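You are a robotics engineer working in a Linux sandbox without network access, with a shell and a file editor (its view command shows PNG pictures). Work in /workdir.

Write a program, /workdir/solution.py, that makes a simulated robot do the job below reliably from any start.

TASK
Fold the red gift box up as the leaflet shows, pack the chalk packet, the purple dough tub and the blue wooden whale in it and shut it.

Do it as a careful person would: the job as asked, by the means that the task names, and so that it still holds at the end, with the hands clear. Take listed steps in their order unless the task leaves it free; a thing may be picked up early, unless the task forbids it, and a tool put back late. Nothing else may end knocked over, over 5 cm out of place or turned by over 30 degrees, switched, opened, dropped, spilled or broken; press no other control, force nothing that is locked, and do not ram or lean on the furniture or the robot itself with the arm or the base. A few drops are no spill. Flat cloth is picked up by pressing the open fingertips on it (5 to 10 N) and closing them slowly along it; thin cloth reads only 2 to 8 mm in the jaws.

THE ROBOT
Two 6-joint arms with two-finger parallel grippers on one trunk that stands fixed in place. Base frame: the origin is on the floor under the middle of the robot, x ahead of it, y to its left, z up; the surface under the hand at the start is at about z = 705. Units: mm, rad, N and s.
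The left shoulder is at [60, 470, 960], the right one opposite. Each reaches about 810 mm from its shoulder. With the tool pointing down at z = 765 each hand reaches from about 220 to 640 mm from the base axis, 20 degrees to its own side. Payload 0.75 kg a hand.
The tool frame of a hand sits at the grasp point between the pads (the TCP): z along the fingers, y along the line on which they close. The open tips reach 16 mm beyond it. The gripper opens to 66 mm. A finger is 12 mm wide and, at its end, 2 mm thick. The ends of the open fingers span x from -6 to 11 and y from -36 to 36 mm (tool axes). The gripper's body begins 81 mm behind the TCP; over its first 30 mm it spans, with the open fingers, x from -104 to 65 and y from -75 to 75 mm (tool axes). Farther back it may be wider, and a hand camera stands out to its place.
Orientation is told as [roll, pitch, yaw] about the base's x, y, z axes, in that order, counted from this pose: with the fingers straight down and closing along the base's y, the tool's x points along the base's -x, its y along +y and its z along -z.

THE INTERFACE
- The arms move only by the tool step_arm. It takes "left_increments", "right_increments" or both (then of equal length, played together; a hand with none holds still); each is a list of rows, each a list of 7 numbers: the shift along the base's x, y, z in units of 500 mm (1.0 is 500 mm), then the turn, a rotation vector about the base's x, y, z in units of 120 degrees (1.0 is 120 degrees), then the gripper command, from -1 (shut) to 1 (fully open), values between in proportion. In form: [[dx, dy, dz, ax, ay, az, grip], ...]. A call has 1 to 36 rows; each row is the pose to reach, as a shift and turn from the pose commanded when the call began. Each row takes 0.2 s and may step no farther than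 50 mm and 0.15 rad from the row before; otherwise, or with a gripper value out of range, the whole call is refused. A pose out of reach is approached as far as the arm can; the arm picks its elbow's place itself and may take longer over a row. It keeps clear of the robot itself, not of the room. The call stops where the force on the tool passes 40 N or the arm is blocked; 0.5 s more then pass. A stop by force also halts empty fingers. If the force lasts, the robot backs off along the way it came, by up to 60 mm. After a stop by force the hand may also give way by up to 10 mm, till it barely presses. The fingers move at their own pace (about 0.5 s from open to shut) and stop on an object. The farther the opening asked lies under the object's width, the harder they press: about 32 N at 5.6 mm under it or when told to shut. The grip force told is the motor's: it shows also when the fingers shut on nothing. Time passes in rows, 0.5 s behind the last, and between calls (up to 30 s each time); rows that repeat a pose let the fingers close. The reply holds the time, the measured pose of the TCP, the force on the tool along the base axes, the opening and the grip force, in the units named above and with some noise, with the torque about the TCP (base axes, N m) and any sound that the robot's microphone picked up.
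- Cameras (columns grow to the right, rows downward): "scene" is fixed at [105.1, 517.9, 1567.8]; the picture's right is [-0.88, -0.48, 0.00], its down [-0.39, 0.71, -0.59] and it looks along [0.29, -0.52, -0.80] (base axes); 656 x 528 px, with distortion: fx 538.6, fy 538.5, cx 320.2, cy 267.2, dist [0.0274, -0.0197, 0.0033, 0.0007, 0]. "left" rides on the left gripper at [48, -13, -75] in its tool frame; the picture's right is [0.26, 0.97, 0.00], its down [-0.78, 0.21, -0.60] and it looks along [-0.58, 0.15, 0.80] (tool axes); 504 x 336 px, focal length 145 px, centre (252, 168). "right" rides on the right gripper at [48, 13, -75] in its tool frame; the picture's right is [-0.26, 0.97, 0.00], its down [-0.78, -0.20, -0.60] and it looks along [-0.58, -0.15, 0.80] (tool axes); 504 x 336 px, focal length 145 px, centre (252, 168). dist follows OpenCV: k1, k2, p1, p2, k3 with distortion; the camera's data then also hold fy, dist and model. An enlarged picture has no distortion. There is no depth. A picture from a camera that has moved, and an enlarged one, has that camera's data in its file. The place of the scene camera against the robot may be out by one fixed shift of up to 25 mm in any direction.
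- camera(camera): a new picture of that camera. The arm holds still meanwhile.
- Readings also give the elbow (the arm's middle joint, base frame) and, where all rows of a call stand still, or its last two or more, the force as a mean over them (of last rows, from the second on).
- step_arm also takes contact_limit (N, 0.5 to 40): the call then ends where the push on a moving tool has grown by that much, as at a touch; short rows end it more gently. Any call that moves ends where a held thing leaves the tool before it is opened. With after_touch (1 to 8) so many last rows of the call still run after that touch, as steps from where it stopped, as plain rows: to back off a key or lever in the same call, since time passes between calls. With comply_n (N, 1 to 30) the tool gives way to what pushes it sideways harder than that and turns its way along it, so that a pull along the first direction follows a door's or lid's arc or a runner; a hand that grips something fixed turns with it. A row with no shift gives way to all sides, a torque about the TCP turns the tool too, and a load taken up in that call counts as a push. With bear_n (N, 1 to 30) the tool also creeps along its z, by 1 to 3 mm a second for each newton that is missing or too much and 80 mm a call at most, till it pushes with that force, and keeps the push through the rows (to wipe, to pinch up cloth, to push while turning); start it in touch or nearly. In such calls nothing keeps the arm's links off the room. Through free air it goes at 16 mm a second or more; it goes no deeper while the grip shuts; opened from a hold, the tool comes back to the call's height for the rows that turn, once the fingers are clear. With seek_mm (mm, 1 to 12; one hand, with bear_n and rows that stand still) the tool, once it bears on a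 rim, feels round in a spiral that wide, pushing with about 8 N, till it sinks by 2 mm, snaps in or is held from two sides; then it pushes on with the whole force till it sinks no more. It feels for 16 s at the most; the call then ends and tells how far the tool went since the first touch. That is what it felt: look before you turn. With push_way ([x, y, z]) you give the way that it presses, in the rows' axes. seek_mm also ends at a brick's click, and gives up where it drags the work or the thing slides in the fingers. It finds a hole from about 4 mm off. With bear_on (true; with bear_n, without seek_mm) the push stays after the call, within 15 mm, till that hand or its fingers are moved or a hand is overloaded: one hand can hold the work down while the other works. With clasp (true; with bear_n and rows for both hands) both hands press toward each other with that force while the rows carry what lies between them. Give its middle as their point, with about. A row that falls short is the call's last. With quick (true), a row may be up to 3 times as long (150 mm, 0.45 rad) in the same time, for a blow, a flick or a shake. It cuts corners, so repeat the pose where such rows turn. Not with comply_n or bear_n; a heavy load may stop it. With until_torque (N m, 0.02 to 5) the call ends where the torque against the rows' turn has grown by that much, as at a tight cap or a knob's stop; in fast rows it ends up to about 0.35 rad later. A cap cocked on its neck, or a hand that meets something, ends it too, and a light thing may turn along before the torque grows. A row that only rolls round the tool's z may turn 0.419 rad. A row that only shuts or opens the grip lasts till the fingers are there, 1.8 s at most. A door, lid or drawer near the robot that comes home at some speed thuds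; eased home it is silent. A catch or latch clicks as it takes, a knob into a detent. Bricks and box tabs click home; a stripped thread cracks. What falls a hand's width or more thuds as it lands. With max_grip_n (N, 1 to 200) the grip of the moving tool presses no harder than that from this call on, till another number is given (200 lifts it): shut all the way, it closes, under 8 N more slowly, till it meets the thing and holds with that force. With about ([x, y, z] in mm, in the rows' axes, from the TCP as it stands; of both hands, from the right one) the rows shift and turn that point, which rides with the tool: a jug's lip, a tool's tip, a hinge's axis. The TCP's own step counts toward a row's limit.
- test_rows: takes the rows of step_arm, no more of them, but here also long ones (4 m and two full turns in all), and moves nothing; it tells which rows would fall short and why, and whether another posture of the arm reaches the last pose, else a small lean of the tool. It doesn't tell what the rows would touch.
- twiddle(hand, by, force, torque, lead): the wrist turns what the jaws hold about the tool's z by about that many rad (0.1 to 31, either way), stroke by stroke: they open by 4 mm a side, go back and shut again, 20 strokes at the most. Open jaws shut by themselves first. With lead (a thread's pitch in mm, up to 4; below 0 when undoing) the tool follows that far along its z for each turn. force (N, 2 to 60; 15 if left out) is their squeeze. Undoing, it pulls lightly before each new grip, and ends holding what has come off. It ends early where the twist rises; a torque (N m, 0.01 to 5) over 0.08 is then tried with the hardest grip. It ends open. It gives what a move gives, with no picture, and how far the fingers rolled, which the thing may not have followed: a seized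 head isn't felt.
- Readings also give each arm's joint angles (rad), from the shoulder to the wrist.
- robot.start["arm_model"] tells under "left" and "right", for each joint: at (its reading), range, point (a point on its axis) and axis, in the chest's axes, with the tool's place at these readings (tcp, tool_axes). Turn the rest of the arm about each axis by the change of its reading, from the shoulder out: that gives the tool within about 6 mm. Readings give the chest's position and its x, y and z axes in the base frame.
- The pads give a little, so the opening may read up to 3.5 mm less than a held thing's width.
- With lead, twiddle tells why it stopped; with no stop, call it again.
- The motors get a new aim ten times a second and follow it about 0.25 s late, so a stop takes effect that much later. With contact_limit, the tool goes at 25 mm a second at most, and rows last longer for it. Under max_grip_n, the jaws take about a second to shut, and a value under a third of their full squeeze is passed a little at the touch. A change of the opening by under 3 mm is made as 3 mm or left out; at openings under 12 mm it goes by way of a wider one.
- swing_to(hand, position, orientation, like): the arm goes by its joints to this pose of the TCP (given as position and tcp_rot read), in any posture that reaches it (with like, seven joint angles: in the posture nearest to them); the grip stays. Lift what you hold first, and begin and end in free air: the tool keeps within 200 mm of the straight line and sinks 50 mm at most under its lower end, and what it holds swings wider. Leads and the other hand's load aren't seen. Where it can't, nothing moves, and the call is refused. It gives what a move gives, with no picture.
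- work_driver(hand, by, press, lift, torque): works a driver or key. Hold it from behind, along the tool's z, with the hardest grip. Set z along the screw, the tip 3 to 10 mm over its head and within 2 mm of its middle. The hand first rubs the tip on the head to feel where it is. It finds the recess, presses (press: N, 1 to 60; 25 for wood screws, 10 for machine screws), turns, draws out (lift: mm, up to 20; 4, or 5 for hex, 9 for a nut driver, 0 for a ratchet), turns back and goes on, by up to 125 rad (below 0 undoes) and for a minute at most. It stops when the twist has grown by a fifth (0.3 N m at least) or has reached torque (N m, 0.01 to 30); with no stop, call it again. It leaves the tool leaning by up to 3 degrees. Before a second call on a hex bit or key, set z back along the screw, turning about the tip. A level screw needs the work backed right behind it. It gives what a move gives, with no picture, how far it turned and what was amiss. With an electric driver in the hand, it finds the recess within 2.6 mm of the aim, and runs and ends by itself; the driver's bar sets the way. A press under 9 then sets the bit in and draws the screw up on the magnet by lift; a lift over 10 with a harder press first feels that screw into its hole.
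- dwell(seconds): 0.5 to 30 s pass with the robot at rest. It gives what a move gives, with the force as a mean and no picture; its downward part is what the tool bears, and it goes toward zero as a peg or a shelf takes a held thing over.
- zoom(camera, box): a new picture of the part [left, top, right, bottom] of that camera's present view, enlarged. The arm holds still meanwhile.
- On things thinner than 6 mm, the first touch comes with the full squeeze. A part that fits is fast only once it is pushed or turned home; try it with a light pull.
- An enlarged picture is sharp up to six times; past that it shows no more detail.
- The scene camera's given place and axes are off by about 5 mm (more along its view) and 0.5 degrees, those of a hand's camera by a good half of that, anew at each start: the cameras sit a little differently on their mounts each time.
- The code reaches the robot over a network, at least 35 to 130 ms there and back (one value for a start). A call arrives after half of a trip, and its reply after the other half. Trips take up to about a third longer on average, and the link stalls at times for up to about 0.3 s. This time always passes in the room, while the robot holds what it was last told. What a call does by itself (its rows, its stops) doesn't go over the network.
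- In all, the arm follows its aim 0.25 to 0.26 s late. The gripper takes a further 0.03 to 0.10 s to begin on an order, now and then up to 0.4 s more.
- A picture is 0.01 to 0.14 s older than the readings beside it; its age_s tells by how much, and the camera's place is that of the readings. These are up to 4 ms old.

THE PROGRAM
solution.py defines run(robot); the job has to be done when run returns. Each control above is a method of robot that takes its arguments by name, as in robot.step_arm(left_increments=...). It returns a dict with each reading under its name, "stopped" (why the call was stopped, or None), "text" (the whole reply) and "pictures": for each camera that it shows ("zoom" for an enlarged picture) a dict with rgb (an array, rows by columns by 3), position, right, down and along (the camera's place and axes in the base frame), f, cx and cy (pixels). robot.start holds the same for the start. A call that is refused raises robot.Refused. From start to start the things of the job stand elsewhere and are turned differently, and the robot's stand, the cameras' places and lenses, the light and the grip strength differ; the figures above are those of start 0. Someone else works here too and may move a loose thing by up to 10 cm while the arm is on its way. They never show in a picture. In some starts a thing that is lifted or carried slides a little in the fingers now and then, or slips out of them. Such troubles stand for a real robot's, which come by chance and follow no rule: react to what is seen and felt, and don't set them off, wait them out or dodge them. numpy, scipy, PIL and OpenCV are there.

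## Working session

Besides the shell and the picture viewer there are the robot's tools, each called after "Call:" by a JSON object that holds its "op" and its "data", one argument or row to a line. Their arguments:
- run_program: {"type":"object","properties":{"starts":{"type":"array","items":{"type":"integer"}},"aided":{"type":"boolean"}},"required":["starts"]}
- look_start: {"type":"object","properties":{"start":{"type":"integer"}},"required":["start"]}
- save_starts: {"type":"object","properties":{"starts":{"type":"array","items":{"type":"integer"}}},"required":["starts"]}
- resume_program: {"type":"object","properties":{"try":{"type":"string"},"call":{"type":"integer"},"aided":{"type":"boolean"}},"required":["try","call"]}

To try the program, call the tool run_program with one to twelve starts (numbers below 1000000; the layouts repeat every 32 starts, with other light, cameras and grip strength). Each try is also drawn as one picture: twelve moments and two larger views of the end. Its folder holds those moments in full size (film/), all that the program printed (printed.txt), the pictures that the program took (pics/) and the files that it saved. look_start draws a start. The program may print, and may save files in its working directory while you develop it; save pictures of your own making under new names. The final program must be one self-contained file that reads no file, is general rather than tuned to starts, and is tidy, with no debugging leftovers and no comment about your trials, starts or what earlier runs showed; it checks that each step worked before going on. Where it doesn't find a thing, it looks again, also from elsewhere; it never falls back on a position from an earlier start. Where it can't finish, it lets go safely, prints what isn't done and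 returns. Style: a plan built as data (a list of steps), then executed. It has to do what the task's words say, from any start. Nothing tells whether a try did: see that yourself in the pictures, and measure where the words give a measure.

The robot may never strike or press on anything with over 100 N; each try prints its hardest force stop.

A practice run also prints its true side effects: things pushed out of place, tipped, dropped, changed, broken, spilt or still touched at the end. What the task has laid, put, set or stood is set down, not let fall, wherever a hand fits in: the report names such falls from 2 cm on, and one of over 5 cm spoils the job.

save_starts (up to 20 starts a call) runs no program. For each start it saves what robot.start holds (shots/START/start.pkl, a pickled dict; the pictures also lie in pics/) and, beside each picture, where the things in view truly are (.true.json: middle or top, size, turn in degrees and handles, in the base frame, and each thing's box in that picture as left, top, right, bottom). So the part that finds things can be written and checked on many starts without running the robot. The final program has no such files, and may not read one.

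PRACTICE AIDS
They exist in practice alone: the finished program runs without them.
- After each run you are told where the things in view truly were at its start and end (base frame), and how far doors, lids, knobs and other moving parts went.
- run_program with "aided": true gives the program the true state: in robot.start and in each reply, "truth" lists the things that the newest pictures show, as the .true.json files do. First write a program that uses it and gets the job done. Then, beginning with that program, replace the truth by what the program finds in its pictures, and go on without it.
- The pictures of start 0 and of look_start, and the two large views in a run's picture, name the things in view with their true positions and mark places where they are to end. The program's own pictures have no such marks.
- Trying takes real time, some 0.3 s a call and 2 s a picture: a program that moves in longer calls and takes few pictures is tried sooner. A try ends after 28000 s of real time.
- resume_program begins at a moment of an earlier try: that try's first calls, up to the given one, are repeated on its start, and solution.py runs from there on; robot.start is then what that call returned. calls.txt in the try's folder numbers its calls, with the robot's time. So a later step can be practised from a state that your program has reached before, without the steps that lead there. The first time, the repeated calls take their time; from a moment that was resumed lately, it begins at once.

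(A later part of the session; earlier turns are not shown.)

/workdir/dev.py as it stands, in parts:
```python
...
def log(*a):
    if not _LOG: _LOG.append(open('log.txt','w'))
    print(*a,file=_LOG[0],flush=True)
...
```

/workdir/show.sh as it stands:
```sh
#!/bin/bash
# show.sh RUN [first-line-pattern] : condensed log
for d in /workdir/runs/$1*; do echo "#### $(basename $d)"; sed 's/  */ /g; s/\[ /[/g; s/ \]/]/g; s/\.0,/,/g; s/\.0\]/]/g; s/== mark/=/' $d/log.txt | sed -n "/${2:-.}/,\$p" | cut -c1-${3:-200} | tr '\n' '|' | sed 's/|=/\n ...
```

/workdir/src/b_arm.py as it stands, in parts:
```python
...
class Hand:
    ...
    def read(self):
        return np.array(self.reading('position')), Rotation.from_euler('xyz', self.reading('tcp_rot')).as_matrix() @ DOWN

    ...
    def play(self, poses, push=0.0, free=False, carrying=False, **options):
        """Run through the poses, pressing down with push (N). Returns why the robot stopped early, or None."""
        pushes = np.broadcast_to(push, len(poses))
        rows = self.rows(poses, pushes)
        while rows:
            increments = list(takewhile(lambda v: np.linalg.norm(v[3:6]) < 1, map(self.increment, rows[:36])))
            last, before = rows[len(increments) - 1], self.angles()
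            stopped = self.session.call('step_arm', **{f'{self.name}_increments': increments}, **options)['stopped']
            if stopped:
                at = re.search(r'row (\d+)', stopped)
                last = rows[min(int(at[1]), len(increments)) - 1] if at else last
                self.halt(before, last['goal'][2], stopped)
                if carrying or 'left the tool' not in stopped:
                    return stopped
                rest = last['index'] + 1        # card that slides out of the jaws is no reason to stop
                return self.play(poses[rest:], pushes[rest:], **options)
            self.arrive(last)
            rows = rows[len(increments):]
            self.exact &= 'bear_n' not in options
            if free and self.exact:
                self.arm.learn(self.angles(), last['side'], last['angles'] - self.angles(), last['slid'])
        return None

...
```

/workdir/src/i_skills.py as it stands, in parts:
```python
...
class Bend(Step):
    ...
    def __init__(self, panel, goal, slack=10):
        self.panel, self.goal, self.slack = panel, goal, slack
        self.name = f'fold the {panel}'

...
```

```bash
cd /workdir && cat > brief.sh <<'E'
#!/bin/bash
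# brief.sh RUN [from] : one line a step, with the panel's estimate/truth after each look
python3 - "$@" <<'P'
import sys,glob,re
for d in sorted(glob.glob('/workdir/runs/%s*'%sys.argv[1])):
    print('####',d.split('/')[-1]);out=[];key=None;first=int(sys.argv[2]) if len(sys.argv)>2 else 0;on=first==0
    for l in open(d+'/log.txt'):
        l=re.sub(r' +',' ',l.strip())
        m=re.match(r'== mark (\d+) (\d+) (.*) t(\d+)',l)
        if m:
            on=int(m[2])>=first;name=m[3].replace('fold the ','');key=''.join(w[0] for w in name.split());keys=[key]+(['iw'] if key=='wt' else [])
            if m[3].startswith('roll') or m[3].startswith('click'): keys=['fw','wt','iw']
            if on: out.append('\n%s@%s %s:'%(m[2],m[1],key[:5]))
        elif not on or key is None:
            if on and ('FAIL' in l or 'REJ' in l): out.append(l[:60])
        elif re.match(r'[Sl] \d',l):
            t=l.split();v=[x.split('=')[1] if len(keys)==1 else x for x in t if x.split('=')[0] in keys]
            if 'REJECT' in l: out.append('REJ'+t[0]+t[2])
            elif t[0]=='S': out.append(','.join(v) or '.')
            if 'TILT' in l: out.append('TILT')
        elif l.startswith('try'): out.append('|'+re.sub(r'try (.*) ease (\S+).*',r'e\2',l))
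        elif l.startswith('move'): out.append('>'+','.join(re.findall(r'-?\d+',l.split('] [')[1])[:3]))
        elif l.startswith('call'):
            out.append('~' if 'left the tool' in l else '['+re.sub(r'call (\d+) \w+ (None )?',r'\1 ',l).replace('passed its limit at ','')[:70]+']')
        elif l.startswith('f '): out.append('f' if 'None' not in l.split('(')[0] else 'f-')
        elif l.startswith('carry'): out.append(' '.join(l.split()[1:6]))
        elif l.startswith('== mark'): out.append('\n'+l[8:])
        elif 'None' not in l: out.append('{'+l[:170]+'}')
    print(' '.join(out).replace(' \n','\n').strip())
    p=[l for l in open(d+'/printed.txt').read().splitlines() if l.strip()]
    if p: print('PRINTED',p[-3:])
P
E
chmod +x brief.sh; for s in 10 4 27; do ./brief.sh 079_start$s; done; ./brief.sh 063; ls runs | sed -n '50,75p' | tr '\n' ' '
```

```text
#### 079_start10
0@67 ls: |e1.6 3/3 |e2.0 7/7 |e1.9 7/9 11/9 >331,385,-152 . |e1.7 11/10 |e1.3 [140 row 30 40 N] 27/24 25/24 >346,382,-148 . |e0.8 ~ 39/47 |e1.0 89/87
1@189 rs: >387,396,197 . |e0.6 19/20 |e1.1 40/40 |e1.0 ~ 87/87
2@245 lfe: >337,392,-169 . >338,391,191 . |e1.7 69/74
3@287 rfe: >382,383,174 . >381,383,174 . |e1.7 REJS0.16 40/43 42/43 |e1.1 69/65
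4@351 lbe: |e2.0 74/75
5@367 rbe: >399,363,179 . |e1.9 77/77
6@398 wt: |e1.1 ~ wt=4/?,iw=5/? |e1.3 REJl0.57 {MISHAP 415 the box is not where it was} wt=4/?,iw=5/? |e1.3 REJl0.54 {MISHAP 421 the box is not where it was} wt=3/?,iw=5/? |e1.3 REJl0.54 {MISHAP 427 the box is not where it was} wt=4/?,iw=5/? |e1.2 ~ wt=13/?,iw=16/?
7@442 wt: |e1.4 REJl0.52 {MISHAP 445 the box is not where it was} wt=8/?,iw=13/? |e1.4 REJl0.54 {MISHAP 451 the box is not where it was} wt=8/?,iw=14/? |e1.4 REJl0.55 {MISHAP 457 the box is not where it was} wt=5/?,iw=12/? |e1.3 REJl0.49 {MISHAP 463 the box is not where it was} wt=6/?,iw=13/? |e1.3 REJl0.47 {FAILED the box is not where it was} {iw=32 lbe=74 lfe=73 ls=71 rbe=77 rfe=65 rs=81 @351,352,707 y-152 t0}
#### 079_start4
0@65 rs: >493,504,-17 . |e1.0 3/2 |e1.1 6/5 |e1.4 8/7 |e1.5 11/9 |e1.5 12/10 |e1.5 30/29 30/29 |e0.9 84/83
1@177 ls: |e0.9 12/14 . |e1.4 32/36 |e0.9 86/86
2@223 rfe: |e1.7 73/72 73/72
3@242 lfe: |e2.4 ~ 79/78
4@259 rbe: |e1.1 74/74
5@275 lbe: |e2.4 79/79
6@291 wt: |e2.2 wt=1/?,iw=3/? |e2.2 ~ wt=7/?,iw=8/? |e1.9 ~ wt=21/?,iw=24/?
7@332 wt: |e1.7 wt=63/?,iw=10/43 wt=63/?
8@349 fw: |e2.0 12/0 11/0 |e1.4 -5/-0 |e1.6 14/-0 13/-0 |e0.9 14/0 14/0 |e0.7 14/-0 14/-0 >463,528,181 . |e2.5 12/? |e2.2 ~ ~ 25/? {FAILED it has not worked in several tries} {iw=43 lbe=78 lfe=78 ls=75 rbe=73 rfe=72 rs=70 wt=30 @465,514,707 y-179 t0}
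#### 079_start27
0@65 ls: >431,339,-179 . >423,333,-178 . |e0.8 5/4 |e1.0 13/13 |e1.2 [127 row 30 40 N] 26/28 25/28 |e0.9 78/82
1@149 rs: >435,343,-177 . |e1.9 ~ 15/18 |e1.7 36/39 |e1.0 87/87
2@203 lfe: >426,340,-178 . |e1.5 73/76
3@234 rfe: |e2.4 ~ 77/76
4@251 lbe: |e2.1 74/74
5@267 rbe: >412,342,179 . |e1.2 76/78
6@295 wt: |e2.9 ~ wt=4/?,iw=5/? |e2.8 ~ wt=11/-1,iw=15/?
7@324 wt: |e1.6 REJl0.57 {MISHAP 327 the box is not where it was} wt=9/?,iw=15/? |e1.5 REJl0.55 {MISHAP 333 the box is not where it was} wt=7/?,iw=16/? |e1.5 wt=63/?,iw=12/40 wt=63/?,iw=12/40
8@353 fw: |e2.7 13/? |e2.0 28/? |e2.1 50/?
9@396 ls: |e1.6 83/82
10@411 rs:
11@411 rtfwo: |e0.9 [423 row 4 51 N] ~ wt=77/70,iw=101/108
12@437 cttot: |e3.7 [450 ['heard: thud']] REJS0.50 fw=90/46,wt=90/44,iw=90/60 |e3.4 [462 row 5 45 N] REJS0.65 iw=90/59 |e3.5 REJS0.67 iw=90/56
13@489 llw: >409,433,-176 REJS0.66 REJS0.66 . |e1.4 [518 row 27 40 N] REJS0.65 REJS0.67 16/21 REJS0.59 |e1.7 REJS0.60 REJS0.60 84/87 |e1.1 REJS0.57 99/95
14@571 rlw: >418,443,-178 REJS0.72 . |e1.7 ~ REJS0.77 39/25 |e0.7 REJS0.69 94/94 100/94
15@628 lf: |e1.8 REJS0.60 15/? 13/? |e1.9 ~ REJS0.61 16/? 16/43 |e2.1 REJS0.65 REJS0.67 81/?
16@689 lbe: |e2.6 55/68 |e1.9 REJS0.75 72/84 |e1.5 71/85 |e1.3 73/85 {FAILED it has not worked in several tries} {iw=56 lbe=85 llw=95 ls=69 rbe=76 rfe=76 rlw=94 rs=82 @495,470,706 y-171 t0}
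#### 063_start10
0@67 rs: >383,378,-158 . |e0.4 [82 row 6 47 N] {MISHAP 82 the hand met something on its way down} . |e0.5 [91 row 6 47 N] {MISHAP 91 the hand met something on its way down} . |e0.4 [100 row 6 48 N] {MISHAP 100 the hand met something on its way down} . |e0.4 [109 row 6 58 N] {MISHAP 109 the hand met something on its way down} . |e0.4 [118 row 6 47 N] {FAILED the hand met something on its way down} {@365,373,707 y-161 t0}
#### 063_start29
0@59 rs: >426,297,-7 . |e1.1 8/7 |e1.0 19/17 |e0.9 19/34 |e0.9 48/48 |e1.1 92/88
1@138 ls: |e2.1 13/10 |e1.6 ~ 31/30 |e0.9 87/84
2@178 rfe: |e1.4 79/73
3@193 lfe: |e2.4 ~ 69/71
4@208 rbe: |e1.8 76/77
5@224 lbe: |e2.4 78/79
6@238 wt: |e1.9 wt=-7/?,iw=7/? |e1.9 wt=-4/?,iw=14/? |e1.9 wt=7/?,iw=40/?
7@277 wt: |e2.0 wt=53/?
8@290 fw: |e2.3 15/? |e2.0 30/? |e2.0 REJl0.17 {MISHAP 321 the box is not where it was} 29/? |e2.0 REJl0.24 {MISHAP 330 the box is not where it was} 31/? |e1.7 REJl0.11 {MISHAP 339 the box is not where it was} 33/? |e1.2 47/?
9@358 rs: |e1.6 REJl0.33 {MISHAP 362 the box is not where it was} .
10@367 ls: |e2.9 87/83
11@382 rtfwo: |e1.0 ~ ~ [408 ['heard: click, click']] .
12@414 cttot:
13@414 rlw: |e0.9 2/1 |e1.0 4/0 |e1.0 6/4 |e1.1 7/4 |e1.2 7/4 |e1.2 8/5 |e1.1 ~ 24/22 {FAILED it has not worked in several tries} {fw=90 iw=98 lbe=78 ls=89 rbe=76 rlw=22 rs=90 wt=82 @467,348,707 y-6 t0}
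051_start21 052_start21 053_start21 054_start21 055_start21 056_start21 057_start21 058_start21 059_start21 060_start21 061_start21 062_start10 062_start15 062_start18 062_start22 062_start28 062_start29 062_start4 062_start5 063_start10 063_start29 064_start29 065_start29 066_start29 067_start29 068_start29 
```

```bash
cd /workdir && for n in 064 065 066; do sed -n '/^def run(robot)/,$p' runs/${n}_start29/solution.py | cut -c1-220; ./show.sh $n . 150 | cut -c1-1500; done
```

```text
def run(robot):
    j=restore(robot,'063_start29/st/414');h=j.left;j.session.last=robot.start if 0 else j.session.last
    st=make_plan()[13];flip=-1
    def tips(sec):
        p,r=h.pose();t=fingertips((p,r));y=r[:,1]*sec.flip*h.gap/2;return sec.local(t-y),sec.local(t+y)
    j.look_before(h,st.poses(j.box,flip)[0]);sec=j.box.section(st.panel,flip);P=st.poses(j.box,flip);a=st.course(j.box)[0]
    plant(h,P[0],11,14*sec.out);log(*tips(sec))
    for r in(-7,-5,-3,-1.5,0,2,4,0,-3,-6):
        bear(h,[sec.pose(a,1.5+min(0,r+2.6)*-1.15,r,66)]*5,15);A,B=tips(sec);log(r,A,B,'%.1f'%math.degrees(math.atan2(*(B-A)[::-1])),np.round(h.reading('ft_force')))
    h.move(raised(P[0],20));plant(h,P[0],11,14*sec.out)
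    z=lambda:j.session.call('zoom',camera='scene',box=[int(v) for v in np.r_[project(SC,sec.point(10,10))-(35,25),project(SC,sec.point(10,10))+(35,25)]])
    for k in(7,9,11,14,18,len(P)):
        bear(h,P[globals().get('K',0):k],21);globals()['K']=k;z();log(k,*tips(sec),h.gap,h.squeeze,tstate()[-40:])
SC=pickle.load(open('/workdir/shots/29/start.pkl','rb'))['pictures']['scene']
#### 064_start29
 l 417 0.79 459,340/-4 [6 -7 1] |[-16.5 4.7] [49.3 2.2]|-7 [-13.9 9.8] [49.7 2.5] -6.6 [-6. -1. 16.]|-5 [-14. 7.3] [49.8 2.3] -4.5 [-6. -1. 15.]|-3 [-14. 4.9] [49.5 2.1] -2.6 [-4. -1. 16.]|-1.5 [-14. 4.8] [51.9 3.8] -0.9 [-0. -0. 16.]|0 [-14.2 4.8] [51.7 5.8] 0.8 [0. 1. 16.]|2 [-14.1 4.8] [51.7 7.7] 2.6 [1. -1. 17.]|4 [-14.1 5.] [51.2 10.4] 4.7 [0. -0. 15.]|0 [-14.1 4.9] [51. 5.4] 0.4 [1. 1. 14.]|-3 [-13.6 5.] [51.1 2.3] -2.4 [-3. -0. 16.]|-6 [-12.9 8.1] [51.3 2.3] -5.2 [-5. -1. 17.]|7 [-15.6 4.7] [43.3 5.8] 58.9 10.5 6 rfe=90 rlw=5 rs=90 @454,347,707 y-5 t0|9 [-15.7 4.6] [42.5 9.7] 58.5 9.7 rfe=90 rlw=11 rs=90 @454,347,707 y-5 t0|11 [-15.1 4.9] [38.8 13.6] 54.6 1.6 rbe=76 rfe=90 rs=90 @454,348,707 y-5 t0|14 [-15.1 5.] [36.8 19.2] 53.8 0.4 rbe=76 rfe=90 rs=90 @454,348,707 y-5 t0|18 [-14.5 5.] [31.4 25.5] 50.3 0.3 rbe=76 rfe=90 rs=90 @454,348,707 y-5 t0|27 [-13.3 5.6] [21.4 34.5] 45.2 0.0 rbe=76 rfe=90 rs=90 @455,348,707 y-5 t0|
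def run(robot):
    j=restore(robot,'063_start29/st/414');h=j.left
    st=make_plan()[13];flip=-1;j.doubts={}
    def tips(sec):
        p,r=h.pose();t=fingertips((p,r));y=r[:,1]*sec.flip*h.gap/2;return sec.local(t-y),sec.local(t+y)
    for r0,grip,push,under in[(-2.4,6,21,8),(-3.3,11,21,8),(-4.2,11,21,8),(-2.4,18,30,8),(-3.3,18,30,8),(-3.3,7,21,8),(-3.3,11,30,8),(-2.4,11,21,8)]:
        j.survey();j.look_before(h,st.poses(j.box,flip)[0]);sec=j.box.section(st.panel,flip);a,course=st.flap.course(0,21,-30);a+=2
        g=st.flap.jaw_gap(0,SQUARE,a)
        P=[jaws(sec.pose(a,CARD,r0,max(g,t)),t) for t in(66,66,g,g-8,g-8,g-8)]
        plant(h,P[0],grip,14*sec.out);bear(h,P,push);out=[r0,grip,push,'|',*tips(sec),h.squeeze]
        Q=[]
        for b,r in course[1:]+course[-1:]:
            g=st.flap.jaw_gap(b,r,a);Q+=[jaws(sec.pose(a,CARD,r-1,g),g-8)]
        bear(h,Q,push);j.session.call('camera',camera='left');log(*out,'|',*tips(sec),h.squeeze,DEV['truth']['right lid wing']['now'],'right lid wing' in DEV['fresh'])
        bear(h,Q[::-1],push);h.move(jaws(raised(P[0],3),66),(None,),raised(P[0],60))
#### 065_start29
 S 417 0.81 454,338/-5 [2 -9 0] | l 420 0.78 458,340/-5 [6 -7 1] |-2.4 6 21 | [-16.1 4.4] [42. 2.1] 6.2 | [-15.9 4.4] [36. 15.3] 1.8 1.7 True| S 433 0.81 464,339/-5 [3 -9 -1] | l 436 0.77 468,342/-5 [6 -7 1] |-3.3 11 21 | [-11.5 4.8] [42.6 2.6] 4.5 | [-11.4 4.8] [39.2 16.3] 0.1 1.8 True| S 449 0.81 464,339/-5 [3 -9 0] | l 452 0.77 468,341/-5 [6 -7 1] |-4.2 11 21 | [-8.4 4.4] [44.2 1.6] 1.0 | [-8.6 4.7] [41.4 16.8] 0.1 0.5 True| S 464 0.82 462,339/-5 [3 -9 0] | l 467 0.78 466,341/-5 [6 -7 1] |-2.4 18 30 | [-14.7 4.1] [42.1 2.] 11.3 | [-14.6 4.5] [36.1 15.4] 0.1 2.9 True| S 480 0.81 471,340/-6 [3 -9 -1] | l 483 0.80 475,342/-5 [7 -7 1] |-3.3 18 30 | [-10. 4.2] [42.9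 1.9] 1.9 | [-9.9 4.6] [40. 15.8] 0.0 5.1 True| S 496 0.82 470,340/-6 [2 -9 0] | l 499 0.76 474,343/-5 [7 -7 1] |-3.3 7 21 | [-10.8 4.6] [42.1 2.2] 0.1 | [-11. 4.9] [37.7 15.6] 0.1 2.7 True| S 511 0.82 467,339/-5 [3 -9 0] | l 514 0.76 471,342/-5 [7 -7 1] |-3.3 11 30 | [-11.3 4.4] [42. 1.9] 3.0 | [-11. 4.3] [38.8 15.5] 0.0 5.1 True| S 526 0.81 471,341/-6 [3 -9 0] | l 529 0.77 475,344/-6 [7 -7 1] |-2.4 11 21 | [-13.4 4.6] [41.2 2.7] 6.0 | [-13.4 4.5] [37.3 15.6] 0.0 3.6 True|
def run(robot):
    j=restore(robot,'063_start29/st/414');h=j.left
    st=make_plan()[13];flip=-1;j.doubts={}
    def tips(sec):
        p,r=h.pose();t=fingertips((p,r));y=r[:,1]*sec.flip*h.gap/2;return sec.local(t-y),sec.local(t+y)
    for r0,grip,push,under,drag,skip in[(-2.2,14,30,25,0,1),(-2.2,14,30,25,12,1),(-2.2,22,30,25,12,1),(-2.2,10,30,25,12,1),(-2.2,14,30,25,12,2),(-2.2,14,21,25,12,1),(-1.5,14,30,25,12,1),(-2.8,14,30,25,12,1)]:
        j.survey();j.look_before(h,st.poses(j.box,flip)[0]);sec=j.box.section(st.panel,flip);a,course=st.flap.course(0,24,-30)
        g=st.flap.jaw_gap(0,SQUARE,a)
        P=[jaws(sec.pose(a-d*drag,CARD,r0,max(g,t)),t) for t,d in((66,0),(66,0),(g,0),(g-8,.2),(g-under,.4),(g-under,.6))]
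        plant(h,P[0],grip,14*sec.out)
        Q=[];C=course[skip::skip]+course[-1:]
        for i,(b,r) in enumerate(C):
            g=st.flap.jaw_gap(b,r,a);Q+=[jaws(sec.pose(a-drag*(.6+.4*(i+1)/len(C)),CARD,r-.5,g),g-under)]
        s=bear(h,P+Q,push);j.session.call('camera',camera='left');log(r0,grip,push,under,drag,skip,':',a.round(),*tips(sec),h.squeeze,'wing',DEV['truth']['right lid wing']['now'],'right lid wing' in DEV['fresh'],s)
        gap=h.gap;bear(h,[jaws(q,gap+3) for q in Q[::-1]],12);h.move(jaws(raised(h.pose(),3),66),(None,),raised(P[0],60))
#### 066_start29
 S 417 0.80 454,338/-5 [2 -9 0] | l 420 0.78 458,340/-5 [6 -7 1] |-2.2 14 30 25 0 1 : -19.0 [-9.8 4.4] [25.4 13.4] 0.1 wing 0.5 True None| S 432 0.74 468,341/-6 [2 -9 0] | l 435 0.79 471,343/-6 [6 -7 1] |-2.2 14 30 25 12 1 : -19.0 [-19.7 5.] [34.9 21.2] 12.6 wing 26.2 True None| S 447 0.82 460,340/-6 [3 -9 0] rlw=0/7 | l 450 0.71 464,341/-6 [7 -7 1] rlw=0/7 |-2.2 22 30 25 12 1 : -19.0 [-9.3 4.5] [30.6 16.6] 12.9 wing 30.1 True None| S 462 0.82 449,337/-4 [2 -9 0] rlw=0/9 | l 465 0.72 454,339/-3 [7 -7 2] rlw=0/9 |-2.2 10 30 25 12 1 : -19.0 [-18. 4.2] [34.8 19.4] 9.2 wing 34.2 True None| S 476 0.80 445,335/-3 [2 -9 -1] rlw=0/9 | l 479 0.68 450,337/-2 [7 -7 1] rlw=0/9 |-2.2 14 30 25 12 2 : -19.0 [-19.4 4.3] [29.7 18.6] 8.7 wing 33.5 True None| S 491 0.79 433,335/-2 [3 -8 0] rlw=0/12 | l 494 0.71 437,337/-2 [7 -6 1] rlw=0/12 |-2.2 14 21 25 12 1 : -19.0 [-18.2 4.4] [19. 14.7] 13.2 wing 33.3 True None| S 506 0.81 420,331/0 [2 -8 0] rlw=0/11 | l 509 0.73 425,334/0 [7 -6 1] rlw=0/11 |-1.5 14 30 25 12 1 : -19.0 [-16.5 4.8] [28.8 18.1] 8.1 wing 32.2 True None| S 520 0.78 407,329/0 [3 -8 -1] rlw=0/14 | l 523 0.74 411,331/1 [7 -6 1] rlw=0/14 |-2.8 14 30 25 12 1 : -19.0 [-18. 4.8] [23.7 16.4] 7.4 wing 35.5 True None|
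```

```bash
cd /workdir && ls && wc -l src/*.py dev.py && cat mk.sh && cat dev.py
```

```text
__pycache__
brief.sh
crop.py
d62.py
dev.py
e1.py
e10.py
e11.py
e2.py
e3.py
e4.py
e5.py
e6.py
e7.py
e8.py
e9.py
ed.py
fing.py
fit0.py
fit1.py
full.py
kin.py
last.sh
lay.py
lib0.py
lib1.py
lk.py
mk.sh
mont.py
off.py
old_cal.py
pics
r.py
rcal.pkl
runs
shots
show.sh
sim.py
solution.py
src
src_v1
start0
t.py
t2.py
tab.py
util.py
v
   112 src/a_base.py
   296 src/b_arm.py
   134 src/c_box.py
   237 src/d_see.py
   102 src/e_room.py
    78 src/f_fold.py
    61 src/g_eyes.py
   113 src/h_place.py
   296 src/i_skills.py
   141 src/j_pack.py
    82 src/k_shut.py
   274 src/l_job.py
    26 src/m_plan.py
    16 src/y_run.py
   112 dev.py
  2080 total
#!/bin/bash
cd /workdir; cat src/[a-x]_*.py dev.py "$@" > solution.py; python3 -m py_compile solution.py

# ---- development harness
import pickle, os, sys
np.set_printoptions(precision=1,suppress=True,linewidth=200)
_LOG=[]
def log(*a):
    if not _LOG: _LOG.append(open('log.txt','w'))
    print(*a,file=_LOG[0],flush=True)
class _P(pickle.Pickler):
    def persistent_id(s,o):
        if isinstance(o,type) and o.__module__==Session.__module__: return o.__name__
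        if o is DEV.get('robot',0): return 'ROBOT'
class _U(pickle.Unpickler):
    def persistent_load(s,n): return DEV['robot'] if n=='ROBOT' else globals()[n]
DEV={'truth':{},'fresh':set(),'calls':0}
def _note(r):
    if r.get('truth'): DEV['fresh']=set()
    for t in r.get('truth',[]) or []:
        k=t['name'].replace('red gift box','').strip() or 'box';DEV['truth'][k]=t;DEV['fresh'].add(k)
_call0=Session.call
def _call(s,name,**kw):
    DEV['calls']+=1
    r=_call0(s,name,**kw);_note(r)
    if 'left_position' in r:
        s.last={k:v for k,v in r.items() if k not in('pictures','truth')}
        extra=[l for l in r['text'].split('\n') if not re.match(r'(time|(left|right)(_position|_tcp_rot|_ft_force|_wrist_torque|_finger_gap|_gripper_force|_joint|_elbow|_mean force| joints)|chest|stopped|truth|stops so far)',l) and l.strip()]
        st=r['stopped'] and r['stopped'].replace('the force on the tool ','').split('(the read')[0].replace('the commanded pose is now the measured one','C=M').replace('(left hand): ','').replace('stopped in ','')
        if extra or (st and 'as much as' not in st): log('  call',DEV['calls'],name,st,extra or '')
    return r
Session.call=_call
def mark(job,tag=''):
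    os.makedirs('st',exist_ok=True)
    if job.room is not None and job.room.clear.dtype!='f4': job.room.clear=job.room.clear.astype('f4')
    room,job.room=job.room,None
    if room is not None and not os.path.exists('st/room.pkl'): _P(open('st/room.pkl','wb')).dump(room)
    _P(open('st/%d.pkl'%DEV['calls'],'wb')).dump((job,{k:v for k,v in DEV.items() if k!='robot'}));job.room=room;log('== mark',DEV['calls'],tag)
def restore(robot,f):
    DEV['robot']=robot;job,d=_U(open('/workdir/runs/'+f+'.pkl','rb')).load();DEV.update(d);_note(robot.start)
    job.room=_U(open('/workdir/runs/'+f.split('/')[0]+'/st/room.pkl','rb')).load();return job
def begin(robot): DEV['robot']=robot;_note(robot.start)
def truebox():
    truth=DEV['truth'];b=truth['box'];c=np.array(b['centre'])
    M={'back wall':(0,76.6),'front wall':(0,-76.6),'right side':(91.5,0),'left side':(-91.5,0)}
    F={'lid':(0,127.6),'lid flap':(0,270.7),'right lid wing':(87,199.3),'left lid wing':(-87,199.3)}
    if all(abs(truth[k]['now'])<2 for k in('lid','back wall') if k in truth): M.update(F)
    A=[(0,0)];B=[c[:2]]
    for k,v in M.items():
        if k in DEV['fresh']: A+=[v];B+=[truth[k]['pivot'][:2]]
    A=np.array(A)@[1,1j];B=np.array(B)@[1,1j]
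    r=np.sum((B-B.mean())*np.conj(A-A.mean()))+5000*np.exp(1j*np.radians(b['yaw']));r/=abs(r);t=B.mean()-r*A.mean()
    return Box([t.real,t.imag,705],turn(Z,np.degrees(np.angle(r))),{k:truth[k]['now'] for k in PANELS if k in truth})
def short(k): return ''.join(w[0] for w in k.split())
def tstate():
    T=DEV['truth'];b=T['box']
    return ' '.join('%s=%.0f'%(short(k),t['now']) for k,t in sorted(T.items()) if k in PANELS and k in DEV['fresh'] and abs(t['now'])>0.9)+' @%d,%d,%d y%d t%d'%(*b['centre'],b['yaw'],b['tilt'])+('' if 'box' in DEV['fresh'] else ' STALE')
_fit0=fit_box
def fit_box(*a):
    r=_fit0(*a);DEV['share']=r[2];return r
_refit0=Job.refit
def _refit(j,box,cam,spread,least):
    before=dict(j.doubts);prior=j.box;ok=_refit0(j,box,cam,spread,least);kind='S' if spread[0]>3 else 'l'
    os.makedirs('looks',exist_ok=True);T=truebox() if 'box' in DEV['truth'] else None
    pickle.dump(dict(cam={k:v for k,v in cam.items() if k not in('red','dark')},truth=T and T.__dict__,fresh=set(DEV['fresh']),prior=prior.__dict__,doubts=before,kind=kind,got=j.box.__dict__),open('looks/%03d.pkl'%DEV['calls'],'wb'))
    b=j.box;out=[]
    for k in PANELS:
        t=T.bends[k] if T and k in DEV['fresh'] else None
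        if before.get(k,0)>6.5 or t is not None and abs(t-b.bends[k])>5: out.append('%s=%.0f/%s'%(short(k),b.bends[k],'?' if t is None else '%.0f'%t))
    log(' ',kind,DEV['calls'],'%.2f'%DEV['share'],'' if ok else 'REJECT','%d,%d/%d'%(*b.origin[:2],b.yaw),T and (b.origin-T.origin).round().astype(int),*out,('TILT %d'%DEV['truth']['box']['tilt'] if T and DEV['truth']['box']['tilt']>2 else ''))
    return ok
Job.refit=_refit
_room0=Job.make_room
def _room(j,step,later):
    try: v=_room0(j,step,later)
    except Failed as e: log(' ROOM',e);raise
    P=Places(j.box,j.room,False);log(' try',v,'ease %.1f'%step.eases(j,P,[P.here]).max(),*(np.round(step.course(j.box)[1])[[0,-1],0] if isinstance(step,Crease) else ()));return v
Job.make_room=_room
_move0=Job.move_box
def _move(j,route): log(' move',route[0].round(),route[-1].round(),len(route));_move0(j,route)
Job.move_box=_move
_go0=Job.let_go
def _go(j): log(' MISHAP',DEV['calls'],sys.exc_info()[1]);_go0(j)
Job.let_go=_go
def work(j,first=0,last=None):
    plan=make_plan(DEV.setdefault("box0",j.box))
    for i in range(first,last or len(plan)):
        mark(j,'%d %s t%d'%(i,plan[i].name,j.session.last['time']))
        try: j.carry_out(plan[i],plan[i+1:])
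        except Failed as e: log('FAILED',e);break
    else: mark(j,'end')
    if 'box' in DEV['truth']: log(tstate())
_choose0=Pack.choose
def _choose(s,j):
    r=_choose0(s,j);z=r[1][1][:,2];log(' carry',r[0].name,'lean %.0f roll %.0f'%(np.degrees(np.arcsin(z[0])),np.degrees(np.arcsin(z[1]))),r[2].round(),r[3].round());return r
Pack.choose=_choose
_pf0=Present.find
def _pf(s,cam,centre,reach,allowed=None):
    r=_pf0(s,cam,centre,reach,allowed);t=DEV['truth'].get(s.name) if s.name in DEV['fresh'] else None
    if reach>30 or not r: log('  f',DEV['calls'],short(s.name),reach,r and (r[0][:2].round(),round(r[1])),t and ((np.array(t['centre'])-(r[0] if r else 0)).round(),round(t['yaw']),round(t['tilt'])))
    return r
Present.find=_pf
_insp0=Shut.inspect
def _insp(s,j):
    global fit_box
    keep,got=fit_box,[]
    def spy(box,cam,*a): r=keep(box,cam,*a);got.append((r[2],cam));return r
    prior=j.box;fit_box=spy
    try: _insp0(s,j)
    finally: fit_box=keep
    T=truebox() if 'box' in DEV['truth'] else None;os.makedirs('looks',exist_ok=True)
    pickle.dump(dict(cam={k:v for k,v in got[0][1].items() if k not in('red','dark')},truth=T and T.__dict__,prior=prior.__dict__,got=j.box.__dict__,kind='I'),open('looks/I%03d.pkl'%DEV['calls'],'wb'))
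    log(' inspect',DEV['calls'],*['%.2f'%g[0] for g in got],s.shut,T and tstate())
Shut.inspect=_insp
```

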